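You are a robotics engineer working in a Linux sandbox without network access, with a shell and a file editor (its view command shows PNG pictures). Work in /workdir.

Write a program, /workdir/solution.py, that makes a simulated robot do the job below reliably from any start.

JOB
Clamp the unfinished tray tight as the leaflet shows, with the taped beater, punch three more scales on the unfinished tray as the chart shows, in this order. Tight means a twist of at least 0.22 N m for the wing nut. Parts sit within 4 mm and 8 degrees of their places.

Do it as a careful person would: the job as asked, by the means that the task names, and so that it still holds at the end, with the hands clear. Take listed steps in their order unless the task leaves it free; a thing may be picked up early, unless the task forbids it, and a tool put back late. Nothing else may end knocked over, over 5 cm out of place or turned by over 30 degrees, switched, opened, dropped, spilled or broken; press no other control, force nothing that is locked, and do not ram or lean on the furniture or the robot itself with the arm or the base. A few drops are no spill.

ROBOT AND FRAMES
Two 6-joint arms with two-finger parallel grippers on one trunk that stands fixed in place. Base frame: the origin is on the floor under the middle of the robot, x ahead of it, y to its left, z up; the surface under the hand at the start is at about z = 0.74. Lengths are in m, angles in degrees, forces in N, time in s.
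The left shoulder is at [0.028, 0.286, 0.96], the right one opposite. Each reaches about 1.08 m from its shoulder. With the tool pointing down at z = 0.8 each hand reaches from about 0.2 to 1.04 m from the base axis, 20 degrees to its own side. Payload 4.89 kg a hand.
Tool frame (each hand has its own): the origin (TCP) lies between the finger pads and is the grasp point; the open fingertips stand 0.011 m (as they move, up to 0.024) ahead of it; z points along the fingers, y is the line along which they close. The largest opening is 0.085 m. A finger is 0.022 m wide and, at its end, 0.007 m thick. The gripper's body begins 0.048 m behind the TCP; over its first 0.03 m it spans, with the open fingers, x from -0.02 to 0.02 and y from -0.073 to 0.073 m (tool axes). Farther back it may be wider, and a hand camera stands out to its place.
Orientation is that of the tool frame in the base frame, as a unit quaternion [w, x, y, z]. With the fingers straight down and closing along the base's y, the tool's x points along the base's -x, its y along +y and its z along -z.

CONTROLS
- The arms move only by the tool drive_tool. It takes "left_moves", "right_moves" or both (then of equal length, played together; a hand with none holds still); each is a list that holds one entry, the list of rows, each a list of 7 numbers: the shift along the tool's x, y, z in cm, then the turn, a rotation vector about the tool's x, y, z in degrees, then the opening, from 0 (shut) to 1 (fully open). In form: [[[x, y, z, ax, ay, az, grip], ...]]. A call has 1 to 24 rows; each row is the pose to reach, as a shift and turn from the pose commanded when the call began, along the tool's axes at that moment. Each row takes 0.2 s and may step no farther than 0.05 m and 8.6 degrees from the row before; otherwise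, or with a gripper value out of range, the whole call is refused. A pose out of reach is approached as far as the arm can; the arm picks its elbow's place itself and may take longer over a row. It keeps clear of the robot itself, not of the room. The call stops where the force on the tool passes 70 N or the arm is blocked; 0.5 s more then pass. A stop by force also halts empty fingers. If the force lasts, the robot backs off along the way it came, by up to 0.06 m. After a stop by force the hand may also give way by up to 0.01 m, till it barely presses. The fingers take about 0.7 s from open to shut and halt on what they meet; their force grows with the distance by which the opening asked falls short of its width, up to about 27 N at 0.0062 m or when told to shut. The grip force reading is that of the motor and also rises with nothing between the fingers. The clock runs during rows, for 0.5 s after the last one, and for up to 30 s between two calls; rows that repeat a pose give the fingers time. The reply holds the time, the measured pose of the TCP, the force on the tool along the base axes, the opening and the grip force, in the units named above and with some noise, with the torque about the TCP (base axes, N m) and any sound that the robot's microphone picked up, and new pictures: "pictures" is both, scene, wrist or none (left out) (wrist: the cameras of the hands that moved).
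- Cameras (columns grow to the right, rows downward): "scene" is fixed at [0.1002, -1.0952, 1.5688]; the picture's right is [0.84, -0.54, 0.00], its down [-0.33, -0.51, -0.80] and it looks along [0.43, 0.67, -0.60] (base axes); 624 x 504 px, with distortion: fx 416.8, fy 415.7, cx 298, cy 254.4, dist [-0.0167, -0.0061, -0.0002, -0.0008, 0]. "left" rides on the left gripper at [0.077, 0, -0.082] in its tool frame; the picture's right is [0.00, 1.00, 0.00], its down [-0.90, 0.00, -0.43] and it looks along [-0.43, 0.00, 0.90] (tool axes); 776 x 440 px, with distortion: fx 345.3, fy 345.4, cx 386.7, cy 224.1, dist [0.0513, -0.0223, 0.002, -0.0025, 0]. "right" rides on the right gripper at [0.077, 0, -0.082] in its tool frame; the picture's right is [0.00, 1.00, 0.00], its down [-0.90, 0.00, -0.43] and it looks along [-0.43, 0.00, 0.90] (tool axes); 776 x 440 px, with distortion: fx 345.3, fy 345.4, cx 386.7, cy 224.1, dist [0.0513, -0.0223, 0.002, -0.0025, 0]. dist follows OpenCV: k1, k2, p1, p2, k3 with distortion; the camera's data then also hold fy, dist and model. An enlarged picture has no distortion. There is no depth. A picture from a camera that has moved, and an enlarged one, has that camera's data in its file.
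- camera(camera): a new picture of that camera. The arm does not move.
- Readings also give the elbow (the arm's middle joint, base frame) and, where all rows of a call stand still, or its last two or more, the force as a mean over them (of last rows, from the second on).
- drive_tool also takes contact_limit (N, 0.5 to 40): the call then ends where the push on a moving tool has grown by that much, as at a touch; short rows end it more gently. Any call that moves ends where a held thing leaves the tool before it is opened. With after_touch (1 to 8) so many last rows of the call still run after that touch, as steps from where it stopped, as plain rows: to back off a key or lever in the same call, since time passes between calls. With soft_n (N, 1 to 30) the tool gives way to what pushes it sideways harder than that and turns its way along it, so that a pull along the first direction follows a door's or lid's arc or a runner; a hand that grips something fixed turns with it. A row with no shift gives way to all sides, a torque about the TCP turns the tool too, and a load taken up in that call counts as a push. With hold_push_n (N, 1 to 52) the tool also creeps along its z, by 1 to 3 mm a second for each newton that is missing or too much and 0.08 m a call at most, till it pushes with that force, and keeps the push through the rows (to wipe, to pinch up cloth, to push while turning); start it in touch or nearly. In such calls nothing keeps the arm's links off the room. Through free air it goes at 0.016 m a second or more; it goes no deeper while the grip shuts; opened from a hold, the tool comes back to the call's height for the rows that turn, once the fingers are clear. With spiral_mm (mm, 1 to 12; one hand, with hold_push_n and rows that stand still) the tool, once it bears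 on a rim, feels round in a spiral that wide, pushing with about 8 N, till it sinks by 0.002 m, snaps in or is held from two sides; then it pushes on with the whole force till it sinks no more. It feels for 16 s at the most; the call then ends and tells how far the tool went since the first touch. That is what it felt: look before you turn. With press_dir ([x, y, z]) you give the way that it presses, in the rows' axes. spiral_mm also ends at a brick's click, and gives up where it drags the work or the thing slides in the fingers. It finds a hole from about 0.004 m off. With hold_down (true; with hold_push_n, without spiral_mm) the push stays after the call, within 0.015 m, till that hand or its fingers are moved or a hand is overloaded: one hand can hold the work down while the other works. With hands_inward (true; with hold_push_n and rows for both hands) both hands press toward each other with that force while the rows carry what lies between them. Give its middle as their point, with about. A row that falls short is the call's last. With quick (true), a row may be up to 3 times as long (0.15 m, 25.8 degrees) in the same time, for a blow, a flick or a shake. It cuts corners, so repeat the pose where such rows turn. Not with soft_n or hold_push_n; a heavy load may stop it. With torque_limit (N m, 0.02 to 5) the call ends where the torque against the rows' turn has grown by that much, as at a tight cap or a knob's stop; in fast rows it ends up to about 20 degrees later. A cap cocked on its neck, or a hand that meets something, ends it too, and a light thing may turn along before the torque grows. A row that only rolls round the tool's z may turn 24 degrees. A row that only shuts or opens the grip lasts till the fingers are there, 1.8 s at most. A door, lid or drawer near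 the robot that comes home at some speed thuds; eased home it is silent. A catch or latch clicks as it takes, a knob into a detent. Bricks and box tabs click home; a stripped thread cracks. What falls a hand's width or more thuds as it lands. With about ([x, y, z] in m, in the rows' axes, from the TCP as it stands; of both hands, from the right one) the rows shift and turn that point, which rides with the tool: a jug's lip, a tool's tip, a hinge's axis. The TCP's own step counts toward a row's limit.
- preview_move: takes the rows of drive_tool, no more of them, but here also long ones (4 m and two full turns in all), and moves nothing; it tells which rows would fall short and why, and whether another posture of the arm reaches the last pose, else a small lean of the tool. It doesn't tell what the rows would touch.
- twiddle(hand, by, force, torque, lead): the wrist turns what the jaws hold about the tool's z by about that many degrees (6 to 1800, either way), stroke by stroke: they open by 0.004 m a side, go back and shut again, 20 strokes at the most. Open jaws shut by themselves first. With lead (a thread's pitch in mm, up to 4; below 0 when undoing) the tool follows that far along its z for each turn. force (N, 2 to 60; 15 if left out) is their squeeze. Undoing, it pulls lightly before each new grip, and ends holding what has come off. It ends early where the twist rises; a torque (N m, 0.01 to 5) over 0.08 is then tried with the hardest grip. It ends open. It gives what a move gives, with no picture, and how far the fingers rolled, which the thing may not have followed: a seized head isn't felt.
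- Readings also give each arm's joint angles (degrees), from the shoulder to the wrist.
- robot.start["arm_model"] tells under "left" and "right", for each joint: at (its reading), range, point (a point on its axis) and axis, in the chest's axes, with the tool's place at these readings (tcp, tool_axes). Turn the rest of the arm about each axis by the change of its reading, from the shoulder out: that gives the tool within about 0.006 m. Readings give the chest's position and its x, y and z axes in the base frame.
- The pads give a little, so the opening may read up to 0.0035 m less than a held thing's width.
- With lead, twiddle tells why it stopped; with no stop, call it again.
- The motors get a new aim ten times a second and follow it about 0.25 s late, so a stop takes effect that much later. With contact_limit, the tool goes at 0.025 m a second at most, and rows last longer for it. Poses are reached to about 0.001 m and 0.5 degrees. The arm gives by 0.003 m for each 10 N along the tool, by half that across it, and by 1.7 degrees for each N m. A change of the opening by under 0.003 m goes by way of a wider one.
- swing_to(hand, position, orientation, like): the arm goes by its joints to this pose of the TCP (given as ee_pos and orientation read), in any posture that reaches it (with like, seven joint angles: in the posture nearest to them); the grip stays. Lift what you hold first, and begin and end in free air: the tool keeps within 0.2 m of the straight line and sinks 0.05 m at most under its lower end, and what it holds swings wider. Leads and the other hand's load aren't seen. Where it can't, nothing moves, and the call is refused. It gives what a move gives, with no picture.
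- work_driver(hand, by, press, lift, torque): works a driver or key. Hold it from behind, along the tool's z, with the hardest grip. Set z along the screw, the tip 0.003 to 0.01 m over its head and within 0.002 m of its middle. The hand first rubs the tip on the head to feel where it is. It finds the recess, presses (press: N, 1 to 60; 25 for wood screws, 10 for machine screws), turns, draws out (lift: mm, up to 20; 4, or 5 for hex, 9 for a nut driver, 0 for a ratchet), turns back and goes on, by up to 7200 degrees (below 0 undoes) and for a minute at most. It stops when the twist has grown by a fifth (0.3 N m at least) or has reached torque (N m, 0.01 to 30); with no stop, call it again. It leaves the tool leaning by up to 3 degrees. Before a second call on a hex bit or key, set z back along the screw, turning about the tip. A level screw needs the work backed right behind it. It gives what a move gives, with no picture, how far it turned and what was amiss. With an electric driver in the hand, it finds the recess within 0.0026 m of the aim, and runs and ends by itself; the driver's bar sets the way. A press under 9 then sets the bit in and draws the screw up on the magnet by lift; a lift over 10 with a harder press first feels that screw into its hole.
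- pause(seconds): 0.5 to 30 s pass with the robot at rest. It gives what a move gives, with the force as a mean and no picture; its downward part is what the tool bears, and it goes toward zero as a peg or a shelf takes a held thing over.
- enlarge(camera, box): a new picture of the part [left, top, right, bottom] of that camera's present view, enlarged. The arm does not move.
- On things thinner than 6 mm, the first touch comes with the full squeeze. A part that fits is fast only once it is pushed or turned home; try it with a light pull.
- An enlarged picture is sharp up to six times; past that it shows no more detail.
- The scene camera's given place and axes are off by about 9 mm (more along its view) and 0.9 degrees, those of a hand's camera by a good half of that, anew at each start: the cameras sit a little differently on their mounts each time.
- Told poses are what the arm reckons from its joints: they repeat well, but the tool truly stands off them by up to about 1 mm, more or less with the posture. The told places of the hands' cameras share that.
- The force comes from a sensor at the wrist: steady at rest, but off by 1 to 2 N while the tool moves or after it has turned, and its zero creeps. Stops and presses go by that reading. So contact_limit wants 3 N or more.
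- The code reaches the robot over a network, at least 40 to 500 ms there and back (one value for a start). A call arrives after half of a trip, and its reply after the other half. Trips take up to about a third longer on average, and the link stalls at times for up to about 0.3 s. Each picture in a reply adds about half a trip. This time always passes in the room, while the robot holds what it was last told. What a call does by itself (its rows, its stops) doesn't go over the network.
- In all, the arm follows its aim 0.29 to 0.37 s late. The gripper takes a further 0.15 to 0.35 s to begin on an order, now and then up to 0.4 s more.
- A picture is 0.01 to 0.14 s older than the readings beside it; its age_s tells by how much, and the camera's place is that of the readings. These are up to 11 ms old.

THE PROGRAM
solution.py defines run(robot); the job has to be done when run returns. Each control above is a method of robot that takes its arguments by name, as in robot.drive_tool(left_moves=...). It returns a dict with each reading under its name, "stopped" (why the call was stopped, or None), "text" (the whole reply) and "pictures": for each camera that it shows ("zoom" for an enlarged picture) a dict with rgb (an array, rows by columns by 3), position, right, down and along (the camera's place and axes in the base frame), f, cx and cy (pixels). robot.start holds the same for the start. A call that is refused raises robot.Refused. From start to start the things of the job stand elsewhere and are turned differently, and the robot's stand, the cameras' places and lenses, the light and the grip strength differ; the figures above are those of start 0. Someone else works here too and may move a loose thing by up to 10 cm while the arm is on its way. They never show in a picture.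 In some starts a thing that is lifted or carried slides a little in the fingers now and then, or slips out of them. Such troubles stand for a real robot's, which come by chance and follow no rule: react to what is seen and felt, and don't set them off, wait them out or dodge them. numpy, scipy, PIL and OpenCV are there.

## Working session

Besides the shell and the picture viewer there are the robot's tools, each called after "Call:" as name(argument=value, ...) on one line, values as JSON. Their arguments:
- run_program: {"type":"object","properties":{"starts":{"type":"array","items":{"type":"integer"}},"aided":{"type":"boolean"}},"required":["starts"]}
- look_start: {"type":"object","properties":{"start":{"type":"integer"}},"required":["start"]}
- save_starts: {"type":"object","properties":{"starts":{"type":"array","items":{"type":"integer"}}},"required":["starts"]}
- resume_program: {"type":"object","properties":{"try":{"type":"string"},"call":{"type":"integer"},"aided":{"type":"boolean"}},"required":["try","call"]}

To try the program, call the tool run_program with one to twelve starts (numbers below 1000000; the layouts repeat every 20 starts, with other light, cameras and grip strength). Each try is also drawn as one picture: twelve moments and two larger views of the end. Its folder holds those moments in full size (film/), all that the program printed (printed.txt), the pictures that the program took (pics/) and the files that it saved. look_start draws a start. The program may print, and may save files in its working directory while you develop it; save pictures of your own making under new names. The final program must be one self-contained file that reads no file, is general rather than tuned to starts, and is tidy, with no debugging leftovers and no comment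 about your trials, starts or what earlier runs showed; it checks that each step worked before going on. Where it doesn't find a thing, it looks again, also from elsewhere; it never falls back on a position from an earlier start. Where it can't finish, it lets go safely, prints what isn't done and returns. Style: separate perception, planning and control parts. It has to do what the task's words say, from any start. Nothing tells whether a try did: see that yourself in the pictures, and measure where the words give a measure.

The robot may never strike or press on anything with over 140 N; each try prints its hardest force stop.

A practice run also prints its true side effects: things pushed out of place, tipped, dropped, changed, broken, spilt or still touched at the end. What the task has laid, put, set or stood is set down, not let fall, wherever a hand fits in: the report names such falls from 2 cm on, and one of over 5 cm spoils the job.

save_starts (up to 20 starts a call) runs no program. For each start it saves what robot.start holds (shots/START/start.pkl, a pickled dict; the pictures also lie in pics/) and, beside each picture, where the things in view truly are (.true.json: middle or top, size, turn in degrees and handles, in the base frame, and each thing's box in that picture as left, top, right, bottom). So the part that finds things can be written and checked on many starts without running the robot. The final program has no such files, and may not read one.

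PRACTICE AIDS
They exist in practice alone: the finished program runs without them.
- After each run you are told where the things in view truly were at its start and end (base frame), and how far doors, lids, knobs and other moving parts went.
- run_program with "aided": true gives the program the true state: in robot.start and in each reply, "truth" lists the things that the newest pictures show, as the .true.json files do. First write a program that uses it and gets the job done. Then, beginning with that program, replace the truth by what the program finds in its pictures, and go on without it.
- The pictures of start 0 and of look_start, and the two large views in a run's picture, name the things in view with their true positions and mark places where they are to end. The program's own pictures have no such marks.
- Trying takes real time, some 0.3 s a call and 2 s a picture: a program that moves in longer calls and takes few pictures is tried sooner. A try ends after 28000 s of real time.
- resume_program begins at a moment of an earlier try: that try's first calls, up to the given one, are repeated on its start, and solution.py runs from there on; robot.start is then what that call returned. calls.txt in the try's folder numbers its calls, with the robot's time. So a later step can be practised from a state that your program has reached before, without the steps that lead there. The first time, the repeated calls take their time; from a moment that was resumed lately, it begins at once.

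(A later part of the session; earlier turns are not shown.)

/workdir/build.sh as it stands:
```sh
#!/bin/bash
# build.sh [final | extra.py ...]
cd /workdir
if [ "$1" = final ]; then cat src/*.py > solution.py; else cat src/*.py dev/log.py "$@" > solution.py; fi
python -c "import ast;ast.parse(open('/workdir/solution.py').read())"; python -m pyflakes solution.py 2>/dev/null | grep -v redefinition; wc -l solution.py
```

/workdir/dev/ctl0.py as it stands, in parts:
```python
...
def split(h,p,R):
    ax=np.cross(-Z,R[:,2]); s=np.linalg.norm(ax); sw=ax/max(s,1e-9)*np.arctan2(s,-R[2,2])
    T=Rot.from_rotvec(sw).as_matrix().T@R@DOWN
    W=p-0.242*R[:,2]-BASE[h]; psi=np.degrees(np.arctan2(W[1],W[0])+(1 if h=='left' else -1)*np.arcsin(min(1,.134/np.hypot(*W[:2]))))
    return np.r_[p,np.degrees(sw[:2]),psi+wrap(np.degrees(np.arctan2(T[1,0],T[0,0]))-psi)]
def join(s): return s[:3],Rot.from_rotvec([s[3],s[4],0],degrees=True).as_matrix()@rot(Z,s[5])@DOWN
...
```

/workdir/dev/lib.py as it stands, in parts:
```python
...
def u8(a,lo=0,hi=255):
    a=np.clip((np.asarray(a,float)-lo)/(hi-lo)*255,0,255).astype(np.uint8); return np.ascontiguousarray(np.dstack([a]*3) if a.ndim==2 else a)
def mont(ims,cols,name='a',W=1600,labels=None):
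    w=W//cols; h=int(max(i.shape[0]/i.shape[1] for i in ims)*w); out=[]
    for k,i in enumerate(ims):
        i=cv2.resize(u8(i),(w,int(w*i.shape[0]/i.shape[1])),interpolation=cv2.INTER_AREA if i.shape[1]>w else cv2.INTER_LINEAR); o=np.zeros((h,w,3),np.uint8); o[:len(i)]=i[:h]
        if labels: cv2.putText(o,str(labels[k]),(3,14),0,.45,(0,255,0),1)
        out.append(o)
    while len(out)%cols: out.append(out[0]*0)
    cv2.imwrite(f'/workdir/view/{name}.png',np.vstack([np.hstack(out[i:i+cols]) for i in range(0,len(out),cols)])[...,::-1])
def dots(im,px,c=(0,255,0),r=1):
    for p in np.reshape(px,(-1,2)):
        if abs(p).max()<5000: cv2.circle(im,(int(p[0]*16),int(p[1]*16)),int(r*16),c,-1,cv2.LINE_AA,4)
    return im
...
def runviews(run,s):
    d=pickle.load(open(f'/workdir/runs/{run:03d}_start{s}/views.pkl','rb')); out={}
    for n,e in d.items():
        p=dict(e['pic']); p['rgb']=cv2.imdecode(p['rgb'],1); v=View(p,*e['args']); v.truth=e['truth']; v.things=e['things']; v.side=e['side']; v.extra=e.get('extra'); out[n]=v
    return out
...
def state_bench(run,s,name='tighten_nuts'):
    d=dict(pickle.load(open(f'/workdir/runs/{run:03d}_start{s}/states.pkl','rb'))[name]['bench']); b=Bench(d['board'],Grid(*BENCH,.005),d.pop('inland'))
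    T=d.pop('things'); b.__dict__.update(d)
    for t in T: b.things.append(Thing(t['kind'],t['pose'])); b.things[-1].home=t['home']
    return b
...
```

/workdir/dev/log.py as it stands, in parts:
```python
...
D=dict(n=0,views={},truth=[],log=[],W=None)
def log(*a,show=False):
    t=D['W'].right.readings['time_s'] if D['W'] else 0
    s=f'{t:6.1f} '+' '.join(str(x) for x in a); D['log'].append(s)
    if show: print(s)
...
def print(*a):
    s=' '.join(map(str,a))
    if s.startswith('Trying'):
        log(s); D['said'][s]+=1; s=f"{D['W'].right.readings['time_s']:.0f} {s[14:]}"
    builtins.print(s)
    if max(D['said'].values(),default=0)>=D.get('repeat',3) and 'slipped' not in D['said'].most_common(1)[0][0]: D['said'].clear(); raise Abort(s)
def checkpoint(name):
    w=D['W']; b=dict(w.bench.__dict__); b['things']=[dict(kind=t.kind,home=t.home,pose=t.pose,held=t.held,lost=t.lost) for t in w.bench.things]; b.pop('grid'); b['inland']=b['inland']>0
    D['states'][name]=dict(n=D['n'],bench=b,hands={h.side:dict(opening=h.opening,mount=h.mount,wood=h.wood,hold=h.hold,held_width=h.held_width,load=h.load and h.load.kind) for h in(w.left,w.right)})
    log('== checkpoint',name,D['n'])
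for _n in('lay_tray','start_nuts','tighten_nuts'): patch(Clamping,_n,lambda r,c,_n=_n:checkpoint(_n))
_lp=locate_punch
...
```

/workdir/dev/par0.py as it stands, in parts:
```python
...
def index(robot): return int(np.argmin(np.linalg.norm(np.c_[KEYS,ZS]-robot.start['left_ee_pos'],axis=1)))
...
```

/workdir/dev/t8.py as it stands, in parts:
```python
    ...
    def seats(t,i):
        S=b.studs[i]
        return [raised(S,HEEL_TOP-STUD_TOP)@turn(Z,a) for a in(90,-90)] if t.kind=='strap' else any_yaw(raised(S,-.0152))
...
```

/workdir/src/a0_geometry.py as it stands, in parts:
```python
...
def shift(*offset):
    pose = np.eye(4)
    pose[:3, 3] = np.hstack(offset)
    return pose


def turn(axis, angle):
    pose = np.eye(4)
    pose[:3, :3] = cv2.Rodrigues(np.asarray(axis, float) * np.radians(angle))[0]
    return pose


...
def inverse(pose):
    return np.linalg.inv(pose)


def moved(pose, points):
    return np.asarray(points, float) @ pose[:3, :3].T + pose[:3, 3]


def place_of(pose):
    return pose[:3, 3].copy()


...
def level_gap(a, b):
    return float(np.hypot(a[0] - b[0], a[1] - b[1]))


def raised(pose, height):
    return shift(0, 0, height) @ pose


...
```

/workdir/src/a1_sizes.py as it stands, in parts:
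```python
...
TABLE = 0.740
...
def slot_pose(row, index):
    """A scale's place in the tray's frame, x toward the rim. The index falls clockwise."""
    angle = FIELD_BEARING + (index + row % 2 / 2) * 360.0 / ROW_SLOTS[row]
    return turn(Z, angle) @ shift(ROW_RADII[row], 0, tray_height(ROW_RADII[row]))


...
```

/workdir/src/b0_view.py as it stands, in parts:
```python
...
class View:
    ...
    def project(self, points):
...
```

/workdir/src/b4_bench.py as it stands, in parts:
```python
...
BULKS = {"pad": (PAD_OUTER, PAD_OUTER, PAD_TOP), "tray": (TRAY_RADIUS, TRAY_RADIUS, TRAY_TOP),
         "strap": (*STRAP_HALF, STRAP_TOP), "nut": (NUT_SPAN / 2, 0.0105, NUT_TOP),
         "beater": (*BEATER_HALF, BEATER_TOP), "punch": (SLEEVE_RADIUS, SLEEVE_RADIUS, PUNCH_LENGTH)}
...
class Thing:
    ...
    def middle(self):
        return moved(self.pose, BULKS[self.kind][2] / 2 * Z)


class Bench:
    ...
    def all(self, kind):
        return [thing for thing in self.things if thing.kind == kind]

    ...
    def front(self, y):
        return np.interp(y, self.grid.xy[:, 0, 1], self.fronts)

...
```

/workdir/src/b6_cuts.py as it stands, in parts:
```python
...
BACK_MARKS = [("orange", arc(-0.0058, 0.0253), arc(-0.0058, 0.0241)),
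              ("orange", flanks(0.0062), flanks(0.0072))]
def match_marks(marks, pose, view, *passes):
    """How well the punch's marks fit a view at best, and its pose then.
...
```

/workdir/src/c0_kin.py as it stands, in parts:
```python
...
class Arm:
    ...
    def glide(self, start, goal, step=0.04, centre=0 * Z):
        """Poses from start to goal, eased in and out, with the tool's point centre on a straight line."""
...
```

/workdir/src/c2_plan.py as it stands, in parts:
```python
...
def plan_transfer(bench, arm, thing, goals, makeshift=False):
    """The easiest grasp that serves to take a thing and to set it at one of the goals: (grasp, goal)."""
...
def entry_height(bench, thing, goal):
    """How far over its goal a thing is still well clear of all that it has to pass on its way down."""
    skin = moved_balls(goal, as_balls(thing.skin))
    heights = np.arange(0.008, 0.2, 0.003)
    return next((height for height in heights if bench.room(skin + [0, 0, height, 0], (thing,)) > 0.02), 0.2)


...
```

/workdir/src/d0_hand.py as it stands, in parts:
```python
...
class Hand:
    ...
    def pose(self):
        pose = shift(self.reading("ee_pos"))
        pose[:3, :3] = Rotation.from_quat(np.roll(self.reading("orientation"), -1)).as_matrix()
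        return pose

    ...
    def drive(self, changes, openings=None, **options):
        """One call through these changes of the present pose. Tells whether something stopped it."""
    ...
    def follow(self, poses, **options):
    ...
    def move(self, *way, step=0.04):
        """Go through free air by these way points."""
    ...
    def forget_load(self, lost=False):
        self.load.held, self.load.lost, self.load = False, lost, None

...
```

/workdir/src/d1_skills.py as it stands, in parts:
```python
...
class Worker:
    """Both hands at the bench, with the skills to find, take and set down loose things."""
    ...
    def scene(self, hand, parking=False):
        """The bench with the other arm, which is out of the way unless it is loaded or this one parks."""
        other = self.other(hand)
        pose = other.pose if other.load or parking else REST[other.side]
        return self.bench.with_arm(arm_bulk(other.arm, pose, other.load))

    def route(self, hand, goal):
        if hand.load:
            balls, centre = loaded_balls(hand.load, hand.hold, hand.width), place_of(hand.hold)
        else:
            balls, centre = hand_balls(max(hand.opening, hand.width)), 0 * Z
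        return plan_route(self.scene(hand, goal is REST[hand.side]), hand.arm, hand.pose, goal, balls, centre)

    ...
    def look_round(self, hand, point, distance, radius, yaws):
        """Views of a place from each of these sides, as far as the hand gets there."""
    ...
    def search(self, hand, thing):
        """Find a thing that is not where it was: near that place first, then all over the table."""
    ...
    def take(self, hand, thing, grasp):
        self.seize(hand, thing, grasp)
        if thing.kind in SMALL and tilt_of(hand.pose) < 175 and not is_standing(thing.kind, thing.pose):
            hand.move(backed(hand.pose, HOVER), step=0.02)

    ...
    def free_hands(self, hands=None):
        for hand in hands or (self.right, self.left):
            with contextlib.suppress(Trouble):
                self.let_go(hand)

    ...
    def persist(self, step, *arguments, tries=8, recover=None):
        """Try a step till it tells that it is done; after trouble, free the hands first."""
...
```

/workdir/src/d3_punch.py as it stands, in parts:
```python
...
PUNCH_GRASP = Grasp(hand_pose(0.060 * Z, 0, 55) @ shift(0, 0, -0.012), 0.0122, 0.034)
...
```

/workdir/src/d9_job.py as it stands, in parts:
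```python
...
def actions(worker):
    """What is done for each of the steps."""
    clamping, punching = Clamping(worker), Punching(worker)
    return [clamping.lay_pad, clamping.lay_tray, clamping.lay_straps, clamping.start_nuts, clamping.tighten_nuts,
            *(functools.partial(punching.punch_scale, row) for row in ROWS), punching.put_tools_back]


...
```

```bash
cd /workdir; cat > dev/slips.py <<'E'
import sys,glob,re
for f in sorted(glob.glob(f'/workdir/runs/{sys.argv[1]}_start*/log.txt')):
    L=open(f).read().split('\n'); last={}; 
    for i,l in enumerate(L):
        m=re.match(r'\s*([\d.]+) take \d+ (\w+) .* w ([\d.]+) cost (\d+)',l)
        if m: last[m[2]]=(float(m[1]),m[3],m[4])
        m=re.match(r'\s*([\d.]+) Trying again: the (\w+) (slipped|has slid|has turned|is not held)',l)
        if m:
            nx=next((x for x in L[i:] if re.search(rf'search \d+ {m[2]}',x)),''); nx=re.search(r'\(.*?\)',nx)
            pv=[x for x in L[max(0,i-6):i] if 'checkpoint' not in x and 'slipped' not in x][-2:]
            print(f.split('/')[-2][-7:],m[1],m[2],m[3],f'+{float(m[1])-last[m[2]][0]:.0f}s',last[m[2]][1:],nx and nx[0],'|',' ;'.join(re.sub(r'\s+',' ',x)[:75].replace('stopped in ','').replace('the held thing left the tool','LEFT') for x in pv))
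E
python dev/slips.py 045
```

```text
start40 266.4 strap slipped +4s ('0.0239', '0') (746.4,-154.2,740.0 y67.2 t0.0) |  261.9 take 97 strap (699.1,-110.0,766.3 y-134.8 t179.8) w 0.0239 cost 0  ; 261.9 call 98 [] row 10 (right hand): the held thing left the t
start44 114.8 pad slipped +4s ('0.0528', '0') (692.5,-283.4,740.0 y0.7 t0.0) |  110.7 take 38 pad (688.7,-349.8,763.6 y179.0 t180.0) w 0.0528 cost 0  ; 110.7 call 39 [] row 8 (right hand): the held thing left the to
start44 810.8 punch slipped +11s ('0.0125', '0') (428.6,-232.0,860.4 y-116.0 t0.5) |  804.5 spin 336 0 ; 804.5 call 337 [] row 16 (left hand): the held thing left the t
start46 166.8 strap slipped +6s ('0.0241', '5') (249.4,-228.2,740.0 y-92.9 t0.0) |  160.5 take 67 strap (243.7,-167.3,768.0 y-132.0 t170.0) w 0.0241 cost 5  ; 162.2 call 69 [] row 11 (right hand): the held thing left the t
start46 743.5 beater slipped +4s ('0.0468', '0') (393.3,229.7,741.0 y-0.9 t6.2) |  739.6 take 312 beater (371.7,228.2,764.1 y179.2 t179.7) w 0.0468 cost 0  ; 739.6 call 313 [] row 8 (right hand): the held thing left the t
start46 1056.9 beater slipped +4s ('0.0468', '0') (432.8,-538.3,740.5 y-32.4 t4.8) | 1052.8 take 488 beater (415.5,-515.6,764.3 y135.2 t179.9) w 0.0468 cost 0  ;1052.8 call 489 [] row 7 (right hand): the held thing left the t
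start46 1148.6 punch has slid +10s ('0.0122', '0') (325.1,-460.7,746.6 y78.4 t90.0) | 1142.4 spin 530 0 ;1148.6 load 533 punch slid [-0.1 -0. -0.1] 0.0 err[-3. -3.4 -1. ] yaw3.8 ti
start46 1253.8 punch slipped +2s ('0.0122', '0') (322.2,-462.9,746.6 y85.1 t90.0) | 1250.7 touch False left [ 0.3 -0.3 0.5] F [0.1 0.1 0. ] ;1252.0 take 576 punch (338.0,-401.1,768.8 y76.8 t170.0) w 0.0122 cost 0 
start46 1319.8 punch slipped +2s ('0.0122', '0') (313.4,-461.2,739.2 y98.1 t79.5) | 1316.7 touch False left [0.2 0.2 0.6] F [ 0.2 -0.3 0.2] ;1318.0 take 604 punch (327.9,-401.8,768.9 y83.6 t170.2) w 0.0122 cost 0 
start46 1383.2 punch is not held +4s ('0.013', '15') (436.4,-484.2,751.4 y-166.4 t93.7) | 1383.2 load 632 punch slid [0. 0. 0.] 0.0 err[5. 2.5 1.9] yaw-50.9 tilt 79. ;1383.2 put 632 (461.7,-507.7,746.5 y53.1 t79.5) !the punch is not held as i
start46 1446.7 punch slipped +6s ('0.0122', '0') (404.4,-527.6,751.8 y-159.9 t93.7) | 1440.5 take 656 punch (518.0,-464.3,762.7 y-166.7 t119.7) w 0.0122 cost 0  ;1442.2 call 658 [] row 11 (right hand): the held thing left the 
start47 879.5 punch slipped +10s ('0.0124', '0') (419.5,-138.6,801.6 y60.2 t90.0) |  874.3 load 356 punch slid [0. 0. 0.] 0.0 err[ 1. -0.2 -1.1] yaw-0.0 tilt 0 ; 874.3 spin 356 0
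start47 1244.3 beater slipped +4s ('0.0468', '0') (463.1,-535.5,741.1 y-38.5 t6.3) | 1240.2 take 527 beater (445.4,-515.1,764.0 y135.1 t179.8) w 0.0468 cost 0  ;1240.2 call 528 [] row 7 (right hand): the held thing left the t
start47 1397.2 beater slipped +4s ('0.048', '0') (485.8,-535.1,741.2 y-28.4 t6.3) | 1392.8 take 585 beater (447.5,-520.8,765.4 y142.0 t173.8) w 0.048 cost 0  ;1392.8 call 586 [] row 7 (right hand): the held thing left the t
start49 287.5 strap slipped +4s ('0.024', '0') (554.1,49.1,826.0 y87.4 t0.0) |  283.7 take 121 strap (555.3,44.1,853.3 y-90.4 t179.6) w 0.024 cost 0  ; 283.7 call 122 [] row 6 (right hand): the held thing left the t
start49 483.0 nut slipped +6s ('0.0452', '0') (585.6,46.3,743.2 y-163.5 t49.1) |  477.5 take 211 nut (788.0,-229.9,768.0 y-180.0 t179.7) w 0.0452 cost 0  ; 477.5 call 212 [] row 17 (right hand): the held thing left the 
start50 385.1 strap slipped +4s ('0.0239', '0') (454.7,-50.2,826.0 y87.5 t0.8) |  381.2 take 178 strap (455.2,-58.0,853.4 y-90.4 t179.8) w 0.0239 cost 0  ; 381.2 call 179 [] row 6 (right hand): the held thing left the t
start50 634.0 nut slipped +5s ('0.0452', '0') (801.6,-210.1,749.4 y69.6 t77.0) |  629.1 take 290 nut (700.2,-171.2,767.8 y-179.7 t179.6) w 0.0452 cost 0  ; 629.1 call 291 [] row 13 (right hand): the held thing left the 
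start52 801.7 punch is not held +2s ('0.0125', '0') None |  799.5 take 339 punch (732.7,86.8,814.9 y135.3 t124.9) w 0.0125 cost 0  ; 801.7 load 341 punch slid [0. 0. 0.] 0.0 err[ 1.2 -0.6 -0.1] yaw0.9 tilt 0
start53 906.5 beater slipped +7s ('0.0468', '0') (450.9,-551.6,740.8 y-28.5 t6.3) |  899.9 take 392 beater (444.9,-574.7,764.4 y135.6 t179.8) w 0.0468 cost 0  ; 902.1 call 394 [] row 11 (right hand): the held thing left the 
start53 1006.2 punch slipped +10s ('0.0124', '0') (498.7,-102.0,801.6 y-168.9 t90.0) | 1000.3 spin 437 0 ;1000.3 call 438 [] row 17 (left hand): the held thing left the t
start53 1167.7 punch is not held +8s ('0.0124', '0') (744.1,-169.6,746.6 y-145.0 t90.0) | 1167.7 load 509 punch slid [0. 0. 0.] 0.0 err[ 0.2 -0.6 3.5] yaw-0.7 tilt 0 ;1167.7 put 509 (639.1,29.3,748.0 y44.6 t0.0) !the punch is not held as it s
start53 1286.7 punch is not held +10s ('0.0124', '0') (733.3,-171.4,746.6 y-139.0 t90.0) | 1286.7 load 560 punch slid [0. 0. 0.] 0.0 no truth ;1286.7 put 560 (639.1,29.3,748.0 y-90.3 t0.0) !the punch is not held as it 
start53 1374.6 punch is not held +10s ('0.0124', '0') None | 1374.6 load 597 punch slid [0. 0. 0.] 0.0 no truth ;1374.6 put 597 (639.1,29.3,748.0 y-90.3 t0.0) !the punch is not held as it 
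```

```bash
cd /workdir; for d in runs/044_* runs/045_*; do echo -n "${d#runs/}: "; grep -E ' take [0-9]+ .* cost [0-9]+ $|Trying again: the .* slipped' $d/log.txt | awk '{ if ($2=="take") printf "%s", substr($4,1,1)($4=="punch"?"u":""); else printf "*"}'; echo; done; grep -B6 -A3 'punch has slid' runs/045_start46/log.txt | cut -c1-170; grep -B8 'Trying again: the punch slipped' runs/045_start47/log.txt | cut -c1-170
```

```text
044_start0: pupstssnn
044_start1: p*pns*
044_start11: pupupstssnnbpupubpu
044_start13: pupupstssnnpubpupubpupupupupupupupupupupupu
044_start14: pnntssnnbpu
044_start15: ptssnnbbpupupubb
044_start2: pupupnstsssnnbbpupupu
044_start4: ps*s*sstsssssnnpupupupupu
044_start5: pupuppstss*snnbpupu
044_start6: pupupsstssnnbpupu
044_start7: pupupsstssnnbbpupu
044_start9: pntssnnbbpu
045_start40: psts*sssnnbbpupubpub
045_start41: pnsstssnnbpupupu
045_start42: pnstssssssss
045_start43: pnstssnnbpupupu
045_start44: p*psstssnnbbpupu*
045_start45: pstssnnbpupupu
045_start46: pss*stssnnb*bpupubb*bpupu*pu*pupu*pu
045_start47: psstssssnnbbpupu*pubpupupupub*pub*bpupupu
045_start49: pntss*sn*
045_start50: pnsstsssss*sn*
045_start52: pnsstssnnbpupu
045_start53: pstssnnbpupub*bpu*pubpupupu
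1138.2 take 526 punch (583.1,86.4,814.6 y134.8 t125.0) w 0.0122 cost 0 
1140.3  load 528 punch slid [17.4  0.1 12.2] 0.0 err[ 2.6 -2.5 -0.9] yaw4.7 tilt 0.0/3
1142.4  load 530 punch slid [0.1 0.  0.1] 0.0 err[ 3.1 -2.9 -1. ] yaw4.7 tilt 0.0/3
1142.4  spin 530 0
1142.4 == checkpoint tools530 530
1148.6  load 533 punch slid [-0.1 -0.  -0.1] 0.0 err[-3.  -3.4 -1. ] yaw3.8 tilt 0.1/3
1148.6 Trying again: the punch has slid in the fingers.
1169.7    call 540 ['contact_limit'] stopped in row 19 (left hand): the force on the tool changed by as much as was asked; the commanded pose now l 
1174.1   touch True left [-0.6  0.  24.7] F [-0.2 -0.4 -0.3]
1194.8  load 548 beater slid [-0.9 -0.5  2. ] 0.2 err[ 0.7 -0.1 -1.3] yaw0.2 tilt 0.2/4
 851.7 take 343 punch (638.9,81.1,845.9 y-179.9 t179.9) w 0.01 cost 0 
 862.9  confirm 349 punch 1.00 (639.1,80.2,748.1 y-45.0 t0.5) err[ 0.5 -0.8  0.1] yaw-0.0 tilt 0.5/2 
 867.7   touch False left [-0.2  0.  -0.1] F [-0.4  0.2 -0.2]
 869.4 take 352 punch (632.6,87.0,814.9 y135.7 t125.3) w 0.0124 cost 0 
 871.8  load 354 punch slid [1.1 0.  0.7] 0.0 err[ 1.4 -0.8 -1.3] yaw-0.1 tilt 0.5/2
 874.3  load 356 punch slid [0. 0. 0.] 0.0 err[ 1.  -0.2 -1.1] yaw-0.0 tilt 0.5/2
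 874.3  spin 356 0
 874.3 == checkpoint tools356 356
 879.5 Trying again: the punch slipped out of the fingers.
```

View /workdir/runs/045_start44/film.png

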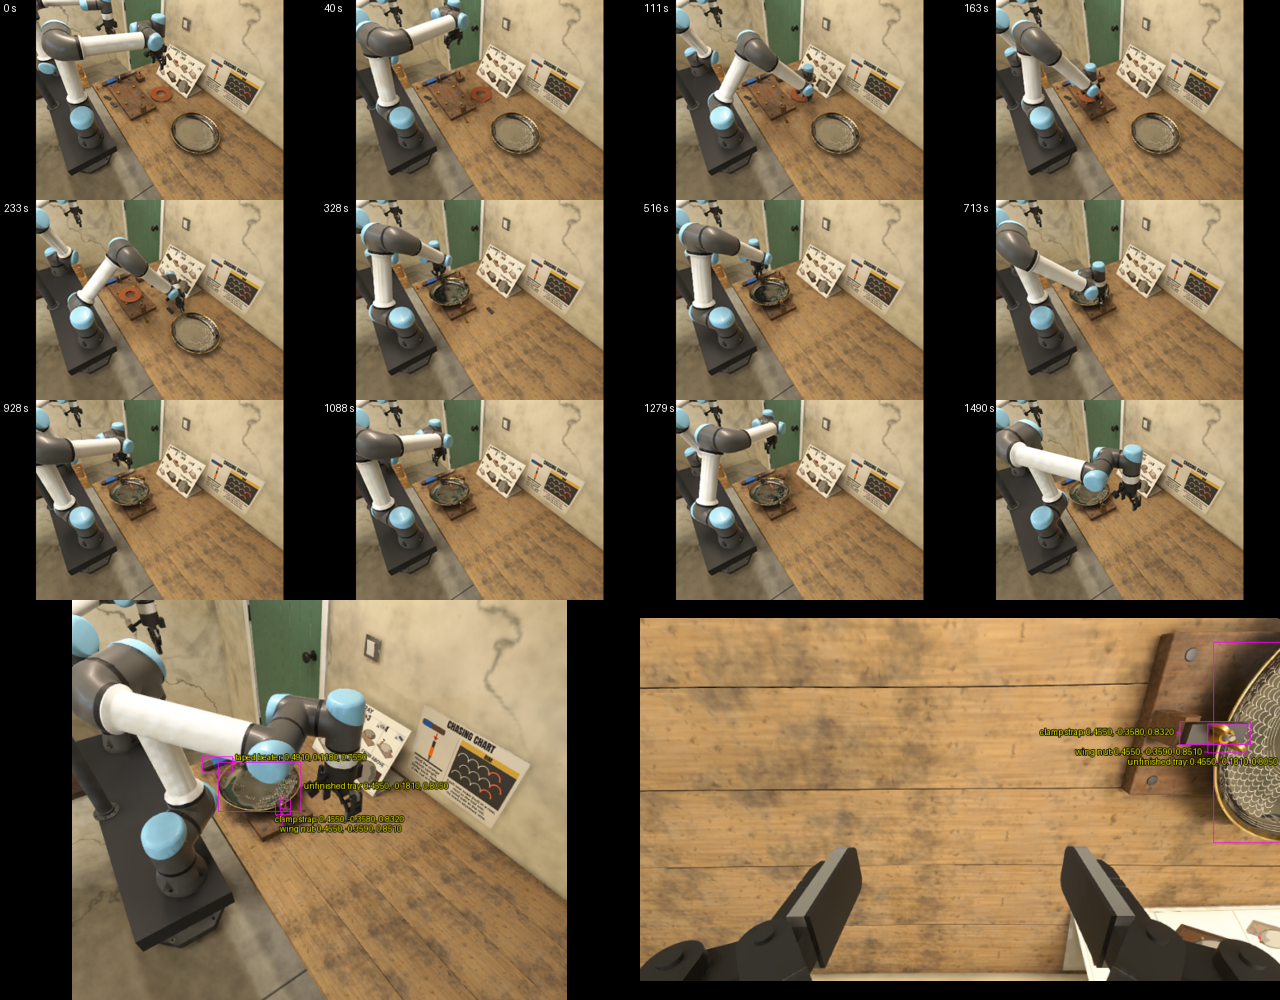

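```bash
cd /workdir; grep -v 'call\|touch False' runs/045_start42/log.txt | tail -22 | cut -c1-130; grep -h 'confirm.*strap.*,82[0-9]\.' runs/045_start{40,47,49,50}/log.txt | cut -c1-120; cd dev; export OMP_NUM_THREADS=1; cat > t16.py <<'E'
from lib import *
V=runviews(45,44); print([(n,t['centre'],t['tilt']) for n,v in V.items() if n>337 for t in v.truth if 'punch' in t['name']][:30])
ims=[];L=[]
for n,v in V.items():
    t=[t for t in v.truth if 'punch' in t['name']]
    if n>337 and t and len(ims)<4: ims.append(cv2.getRectSubPix(u8(v.rgb),(240,136),tuple(map(float,v.project(t[0]['centre']))))); L.append((44,n))
for s,ns in((52,[341]),(53,[509,560]),(46,[528,632])):
    V=runviews(45,s)
    for n in ns:
        v=V[n]; p=[p for k,p in v.things if k=='punch'][0]
        sc,q=match_marks(BACK_MARKS, p, v,((0, 1), (3, 0.5), (30, 0.5), (0, 1)), ((0, 1), (0.6, 0.1), (0.6, 0.1), (0, 1)))
        ims.append(dots(u8(v.rgb),v.project(moved(q,np.vstack([m[1] for m in BACK_MARKS]))))); L.append((s,n,round(sc,2)))
mont(ims,4,labels=L)
E
python t16.py
```

```text
 387.9  load 169 strap slid [-4.9 -0.1  1.4] 0.2 err[0.  0.6 0.5] yaw-0.0 tilt 0.5/1
 394.7   touch True left [0.  0.5 6.9] F [0.6 0.3 0.7]
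 398.0  confirm 174 strap 0.71 (506.0,94.5,827.0 y89.9 t0.0) err[-0.  -3.5  1. ] yaw-0.1 tilt 0.0/0 
 398.0 put 174 (505.4,98.9,827.0 y90.0 t0.0) 
 400.6  confirm 176 strap 0.70 (506.1,94.5,827.0 y89.9 t0.0) err[ 0.1 -3.5  1. ] yaw-0.1 tilt 0.0/0 
 407.6 take 179 strap (506.4,95.0,853.6 y-90.0 t179.8) w 0.024 cost 0 
 411.0  load 182 strap slid [-5.  -0.6  1.4] 0.2 err[0.4 0.7 0.1] yaw-0.1 tilt 0.2/0
 417.7   touch True left [0.2 0.6 6.6] F [ 0.2 -0.1  0.4]
 421.0  confirm 187 strap 0.71 (505.1,94.6,827.0 y90.1 t0.0) err[ 0.1 -3.4  1. ] yaw0.1 tilt 0.0/0 
 421.0 put 187 (505.4,98.9,827.0 y90.0 t0.0) 
 423.5  confirm 189 strap 0.70 (505.2,94.7,827.0 y90.1 t0.0) err[ 0.2 -3.3  1. ] yaw0.1 tilt 0.0/0 
 430.6 take 192 strap (505.1,94.5,853.6 y-90.0 t179.9) w 0.024 cost 0 
 434.0  load 195 strap slid [-4.1 -0.1  1.2] 0.2 err[ 0.9  0.6 -0.3] yaw0.1 tilt 0.2/0
 440.8   touch True left [-0.2 -0.1  6.7] F [ 0.   0.1 -0.2]
 444.1  confirm 200 strap 0.70 (505.6,94.8,827.0 y89.7 t0.0) err[ 0.6 -3.2  1. ] yaw-0.3 tilt 0.0/0 
 444.1 put 200 (505.4,98.9,827.0 y90.0 t0.0) 
 446.4  confirm 202 strap 0.69 (505.7,94.8,827.0 y89.7 t0.0) err[ 0.7 -3.2  1. ] yaw-0.3 tilt 0.0/0 
 452.8 take 205 strap (506.0,95.3,853.8 y-90.5 t179.8) w 0.024 cost 0 
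 456.1  load 208 strap slid [-4.1 -0.5  1.3] 0.2 err[ 0.8  0.6 -0.1] yaw0.2 tilt 0.2/0
 462.9   touch True left [0.1 0.7 7.2] F [-0.1 -0.4  0.7]
 466.5  confirm 213 strap 0.71 (505.6,94.7,827.0 y89.6 t0.0) err[ 0.6 -3.3  1. ] yaw-0.4 tilt 0.0/0 
 466.5 put 213 (505.4,98.9,827.0 y90.0 t0.0) 
 326.7  confirm 126 strap 0.80 (454.7,48.6,827.0 y90.3 t0.0) err[-0.3 -0.4  1. ] yaw0.3 tilt 0.0/180 
 357.4  confirm 140 strap 0.74 (455.7,-304.8,827.0 y-89.8 t0.0) err[-0.3  3.2  1. ] yaw0.2 tilt 0.0/0 
 360.1  confirm 142 strap 0.73 (455.8,-304.3,827.0 y-89.8 t0.0) err[-0.2  3.7  1. ] yaw0.2 tilt 0.0/0 
 381.0  confirm 153 strap 0.74 (455.5,-309.5,827.0 y-89.9 t0.0) err[0.5 0.5 1. ] yaw0.1 tilt 0.0/0 
 303.2  confirm 118 strap 0.71 (455.8,96.2,827.0 y-90.3 t0.0) err[-0.2 -3.8  1. ] yaw-0.3 tilt 0.0/0 
 305.9  confirm 120 strap 0.80 (455.7,99.5,827.0 y-90.3 t0.0) err[-0.3 -0.5  1. ] yaw-0.3 tilt 0.0/0 
 327.0  confirm 131 strap 0.78 (454.9,99.9,827.0 y-89.6 t0.0) err[-0.1 -0.1  1. ] yaw0.4 tilt 0.0/0 
 360.0  confirm 146 strap 0.86 (455.2,-255.1,827.0 y90.2 t0.0) err[0.2 2.9 1. ] yaw0.2 tilt 0.0/0 
 368.8  confirm 149 strap 0.66 (455.3,-257.4,827.0 y90.1 t0.0) err[0.3 0.6 1. ] yaw0.1 tilt 0.0/0 
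 389.3  confirm 160 strap 0.66 (455.2,-257.4,827.0 y90.2 t0.0) err[0.2 0.6 1. ] yaw0.2 tilt 0.0/0 
 274.9  confirm 116 strap 0.63 (555.2,44.4,827.0 y89.8 t0.0) err[ 0.2 -5.6  1. ] yaw-0.2 tilt 0.0/0 
 277.3  confirm 118 strap 0.61 (555.0,43.9,827.0 y89.8 t0.0) err[-0.  -6.1  1. ] yaw-0.2 tilt 0.0/0 
 464.7  confirm 205 strap 0.75 (554.7,-308.1,827.0 y-90.3 t0.0) err[-0.3 -0.1  1. ] yaw-0.3 tilt 0.0/0 
 309.2  confirm 134 strap 0.72 (454.7,-53.8,827.0 y90.2 t0.0) err[-0.3 -2.8  1. ] yaw0.2 tilt 0.0/0 
 311.4  confirm 136 strap 0.72 (454.8,-54.0,827.0 y90.1 t0.0) err[-0.2 -3.   1. ] yaw0.1 tilt 0.0/0 
 329.8  confirm 147 strap 0.69 (454.6,-54.7,827.0 y90.1 t0.0) err[ 0.6 -4.7  1. ] yaw0.1 tilt 0.0/0 
 332.2  confirm 149 strap 0.66 (454.7,-54.5,827.0 y90.1 t0.0) err[ 0.7 -4.5  1. ] yaw0.1 tilt 0.0/0 
 351.2  confirm 160 strap 0.61 (455.0,-57.9,827.0 y90.4 t0.0) err[ 0.  -5.9  1. ] yaw0.4 tilt 0.0/0 
 353.3  confirm 162 strap 0.60 (455.2,-58.3,827.0 y90.3 t0.0) err[ 0.2 -6.3  1. ] yaw0.3 tilt 0.0/0 
 372.5  confirm 173 strap 0.60 (455.3,-58.1,827.0 y89.9 t0.0) err[ 0.3 -6.1  1. ] yaw-0.1 tilt 0.0/0 
 374.9  confirm 175 strap 0.60 (455.3,-57.8,827.0 y89.9 t0.0) err[ 0.3 -5.8  1. ] yaw-0.1 tilt 0.0/0 
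 615.6  confirm 284 strap 0.85 (456.1,-406.5,827.0 y89.7 t0.0) err[0.1 2.5 1. ] yaw-0.3 tilt 0.0/0 
[(346, [0.503, -0.113, 0.803], 87), (351, [0.503, -0.113, 0.803], 87), (354, [0.503, -0.113, 0.803], 87), (356, [0.503, -0.113, 0.803], 87), (358, [0.503, -0.113, 0.803], 87), (360, [0.503, -0.113, 0.803], 87), (362, [0.503, -0.113, 0.803], 87), (364, [0.503, -0.113, 0.803], 87), (366, [0.503, -0.113, 0.803], 87), (368, [0.503, -0.113, 0.803], 87), (370, [0.503, -0.113, 0.803], 87), (372, [0.503, -0.113, 0.803], 87), (374, [0.503, -0.113, 0.803], 87), (376, [0.503, -0.113, 0.803], 87), (378, [0.503, -0.113, 0.803], 87), (380, [0.503, -0.113, 0.803], 87), (382, [0.503, -0.113, 0.803], 87), (384, [0.503, -0.113, 0.803], 87), (386, [0.503, -0.113, 0.803], 87), (388, [0.503, -0.113, 0.803], 87), (390, [0.503, -0.113, 0.803], 87), (392, [0.503, -0.113, 0.803], 87), (394, [0.503, -0.113, 0.803], 87), (396, [0.503, -0.113, 0.803], 87), (398, [0.503, -0.113, 0.803], 87), (400, [0.503, -0.113, 0.803], 87), (402, [0.503, -0.113, 0.803], 87), (404, [0.503, -0.113, 0.803], 87), (406, [0.503, -0.113, 0.803], 87), (408, [0.503, -0.113, 0.803], 87)]
```

View /workdir/view/a.png

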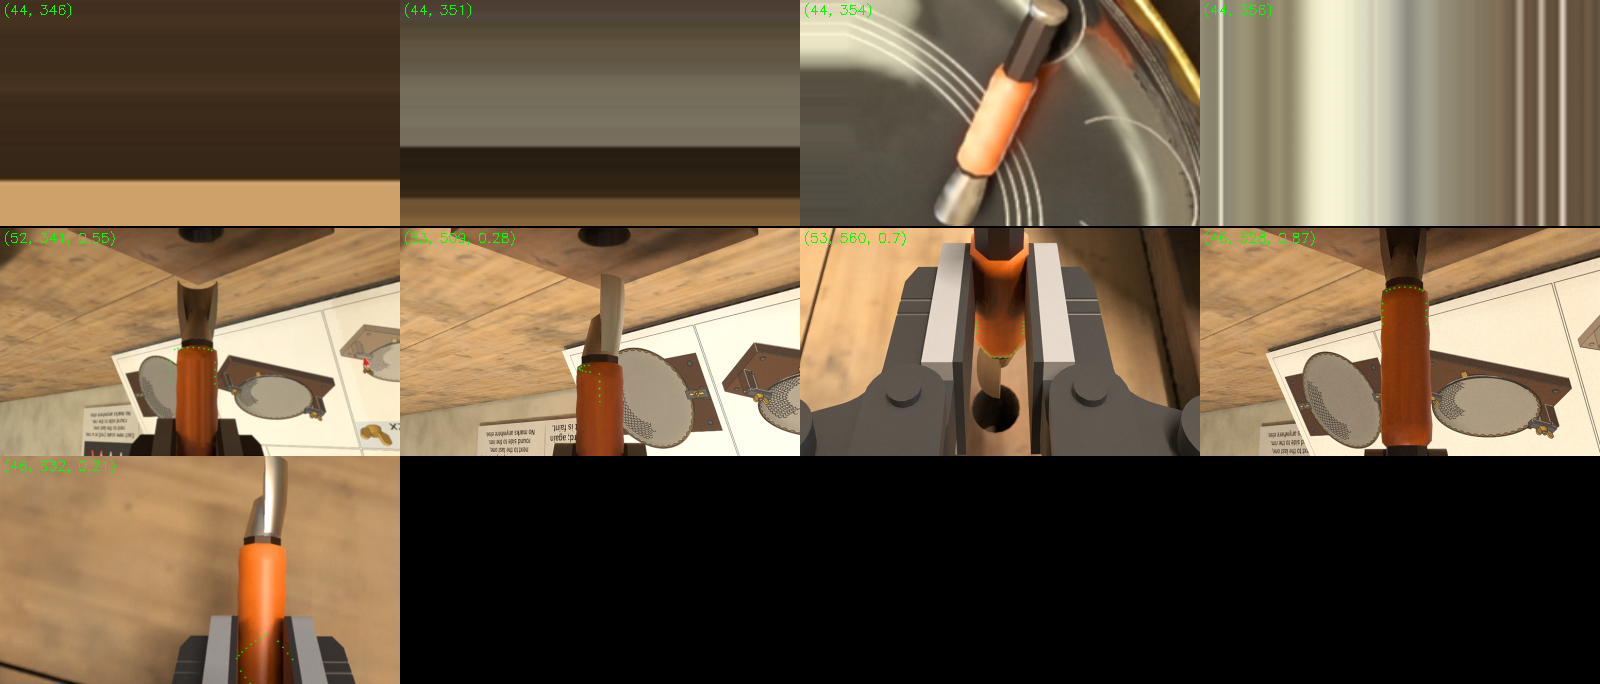

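```bash
cd /workdir/dev; export OMP_NUM_THREADS=1; grep -h 'inspect.*nut' ../runs/045_start{49,50}/log.txt | cut -c1-120;  grep -h 'inspect.*punch' ../runs/045_start{44,47,53}/log.txt | cut -c1-120 | awk 'NR<5||/y/&&!/LOST/'; cat > t16.py <<'E'
from lib import *
import re
ims=[];L=[]
for s,kind in((49,'nut'),(50,'nut'),(44,'punch')):
    V=runviews(45,s); log=open(f'../runs/045_start{s}/log.txt').read(); ks=list(V)
    n=int(re.findall(rf'inspect (\d+) {kind}',log)[s==44]); i=ks.index(n); b=state_bench(45,s,'lay_tray')
    for k in (ks[i-3],ks[i-1],n):
        v=V[k]; y=np.arange(-.6,.2,.01); ims.append(dots(u8(v.rgb),v.project(np.c_[b.front(y),y,y*0+TABLE]))); L.append((s,k))
mont(ims,3,labels=L)
E
python t16.py
```

```text
 508.7  inspect 225 nut 0.21 LOST err[-65.2  82.6 149.9] yaw4.2 tilt 0.3/0 
 522.7  inspect 231 nut 0.25 LOST err[-65.2  82.6 149.9] yaw4.2 tilt 0.3/0 
 535.4  inspect 235 nut 0.24 LOST err[-65.2  82.6 149.9] yaw4.2 tilt 0.3/0 
 559.4  inspect 246 nut 0.38 LOST err[-65.2  82.6 149.9] yaw4.2 tilt 0.3/0 
 572.2  inspect 250 nut 0.45 (585.6,46.3,743.2 y-163.5 t49.1) err[-133.4  209.    -1.2] yaw-85.5 tilt 49.1/0 
 656.7  inspect 304 nut 0.93 (801.6,-210.1,749.4 y69.6 t77.0) err[ 0.  -0.1 -0.6] yaw0.6 tilt 77.0/79 
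 851.2  inspect 356 punch 0.33 LOST err[ -74.5 -118.6  105.4] yaw-22.0 tilt 0.5/87 
 870.7  inspect 366 punch 0.30 LOST err[ -74.5 -118.6  105.4] yaw-22.0 tilt 0.5/87 
 880.0  inspect 370 punch 0.26 LOST err[ -74.5 -118.6  105.4] yaw-22.0 tilt 0.5/87 
 899.5  inspect 380 punch 0.27 LOST err[ -74.5 -118.6  105.4] yaw-22.0 tilt 0.5/87 
 941.1  inspect 385 punch 0.54 (419.5,-138.6,801.6 y60.2 t90.0) err[-1.6 -2.  -0.4] yaw-14.8 tilt 90.0/90 
1295.3  inspect 551 punch 0.57 (462.2,-82.0,801.6 y71.9 t90.0) err[ 0.2 -1.3 -0.4] yaw-7.1 tilt 90.0/90 
1070.7  inspect 468 punch 0.63 (498.7,-102.0,801.6 y-168.9 t90.0) err[ 1.6 -0.3 -0.4] yaw-89.9 tilt 90.0/90 
1255.4  inspect 547 punch 0.77 (744.1,-169.6,746.6 y-145.0 t90.0) no truth 
1344.7  inspect 584 punch 0.78 (733.3,-171.4,746.6 y-139.0 t90.0) no truth 
```

View /workdir/view/a.png

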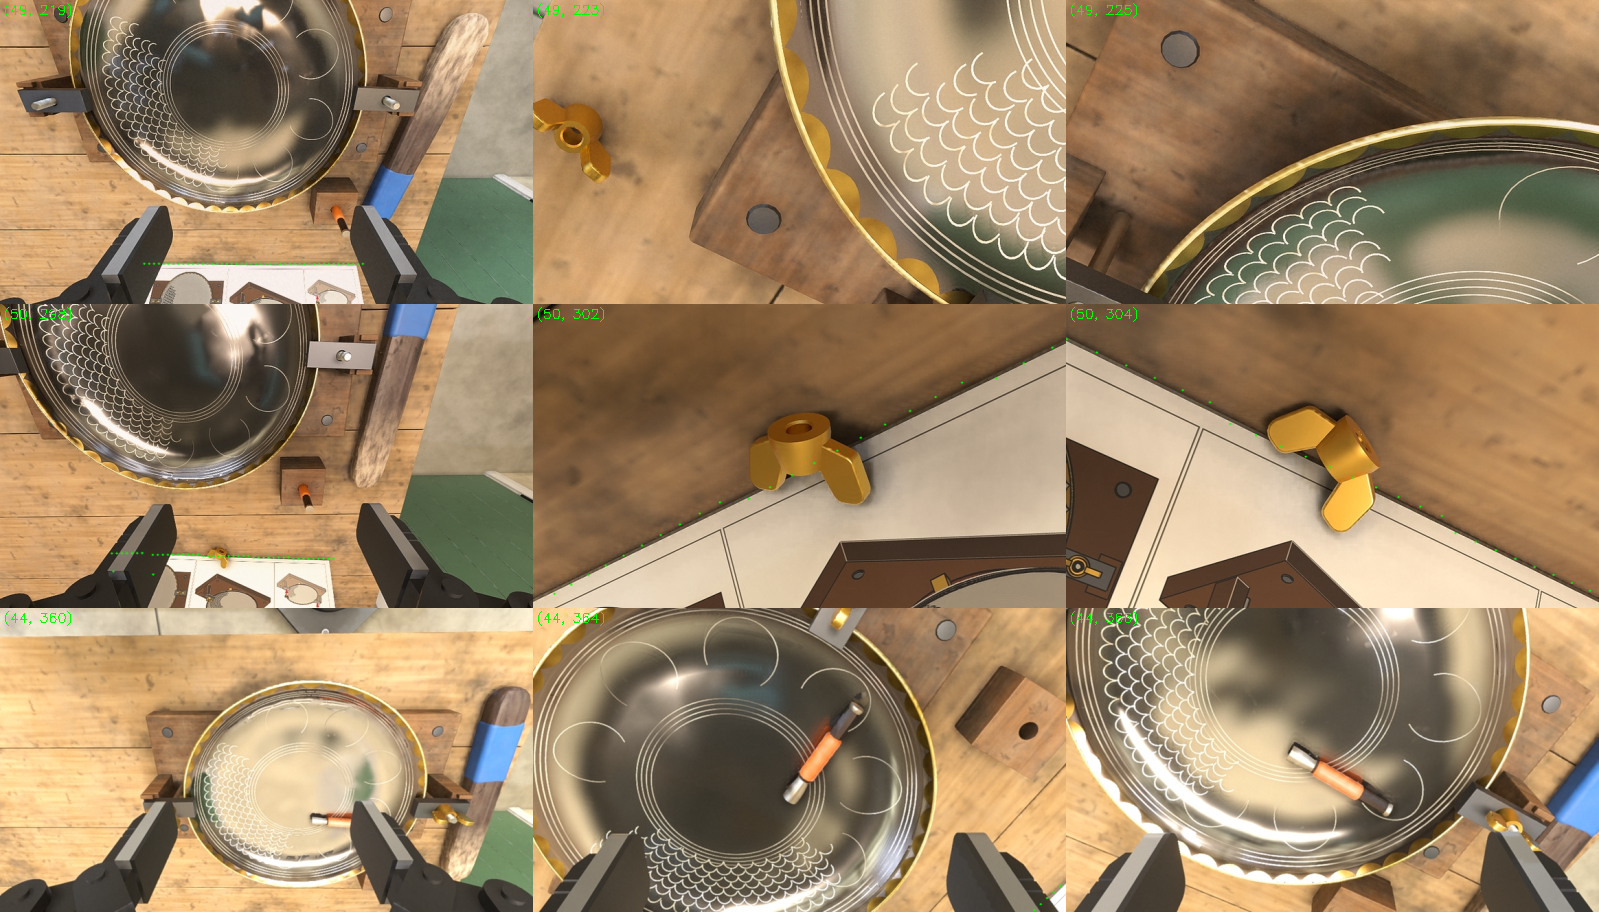

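```bash
cd /workdir/dev; cat > x3.py <<'E'
def drop_on_way(w,hand,goal,rng,lo=.25):
    way=w.route(hand,goal); poses=[]
    for a,b in zip((hand.pose,*way),way): poses+=hand.arm.glide(a,b,.03,place_of(hand.hold))
    d=np.r_[0,np.cumsum([level_gap(place_of(a),place_of(b)) for a,b in zip(poses,poses[1:])])]
    k=min(np.searchsorted(d,d[-1]*rng.uniform(lo,1)),len(poses)-1); th=hand.load
    hand.follow(poses[:max(k-2,1)]); here=inverse(hand.pose); rest=(poses[max(k-2,1):]+[poses[-1]]*6)[:6]; rest=[raised(p,poses[k][2,3]-p[2,3]) for p in rest]
    th.pose=rest[3]@hand.hold; hand.forget_load(lost=True); hand.opening=min(.085,hand.width+.02); hand.drive([here@p for p in rest]); hand.move(raised(hand.pose,.05))
def experiment(robot):
    rng=np.random.default_rng(int(round(robot.start['left_ee_pos'][2]*1e4))+int(round(robot.start['right_ee_pos'][2]*1e4)))
    w=Worker(robot); w.persist(look_over,w,tries=3); A=actions(w); c=A[0].__self__; P=A[8].__self__; A[0](); A[1](); b=w.bench; R=w.right
    for i,th in enumerate(b.all('strap')+b.all('nut')+[P.punch]):
        try:
            if th.kind=='punch':
                P.punch.pose=P.punch.pose@turn(Z,-45); w.take(w.left,th,PUNCH_GRASP); w.left.move(raised(w.left.pose,.06),step=.015)
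                drop_on_way(w,w.left,raised(P.tray.pose@slot_pose(2,-8),.04)@inverse(w.left.hold),rng,0)
            else:
                g,goal=plan_transfer(w.scene(R),R.arm,th,c.seats(th.kind,b.studs[i%2])); w.take(R,th,g)
                drop_on_way(w,R,raised(goal,entry_height(b,th,goal)+.012)@inverse(R.hold),rng,.45)
        except (Trouble,TypeError) as e: log('x',e); w.free_hands()
        p=np.r_[th.middle()[:2],TABLE]; n0=D['n']; w.look_round(R,p,.40,.25,(80,0,-80)); far=[n for n in D['views'] if n>n0]
        T=[t for n in far for t in D['views'][n]['truth'] if th.kind in t['name'] and all(np.linalg.norm(t['centre']-o.middle())>.012 for o in b.all(th.kind) if o is not th)]
        near=[]; t=None
        if T:
            t=min(T,key=lambda t:level_gap(t['centre'],p)); n0=D['n']; size=max(BULKS[th.kind])
            w.look_round(R,np.array(t['centre']),.24+size,size+.025,(-60,30)); near=[n for n in D['views'] if n>n0]
        checkpoint(f'drop{i}'); D['states'][f'drop{i}'].update(far=far,near=near,truth=t,index=b.things.index(th))
        if t: th.pose=shift(t['centre'])@turn(Y,90*(th.kind=='punch'))@shift(-BULKS[th.kind][2]/2*Z)
        builtins.print(th.kind[0],t and ((t['centre']-place_of(b.board))*1000).round().astype(int),t and t['tilt'],end='; ')
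E
cd ..; ./build.sh dev/x3.py; python -c "import solution"
```

```text
2384 solution.py
```

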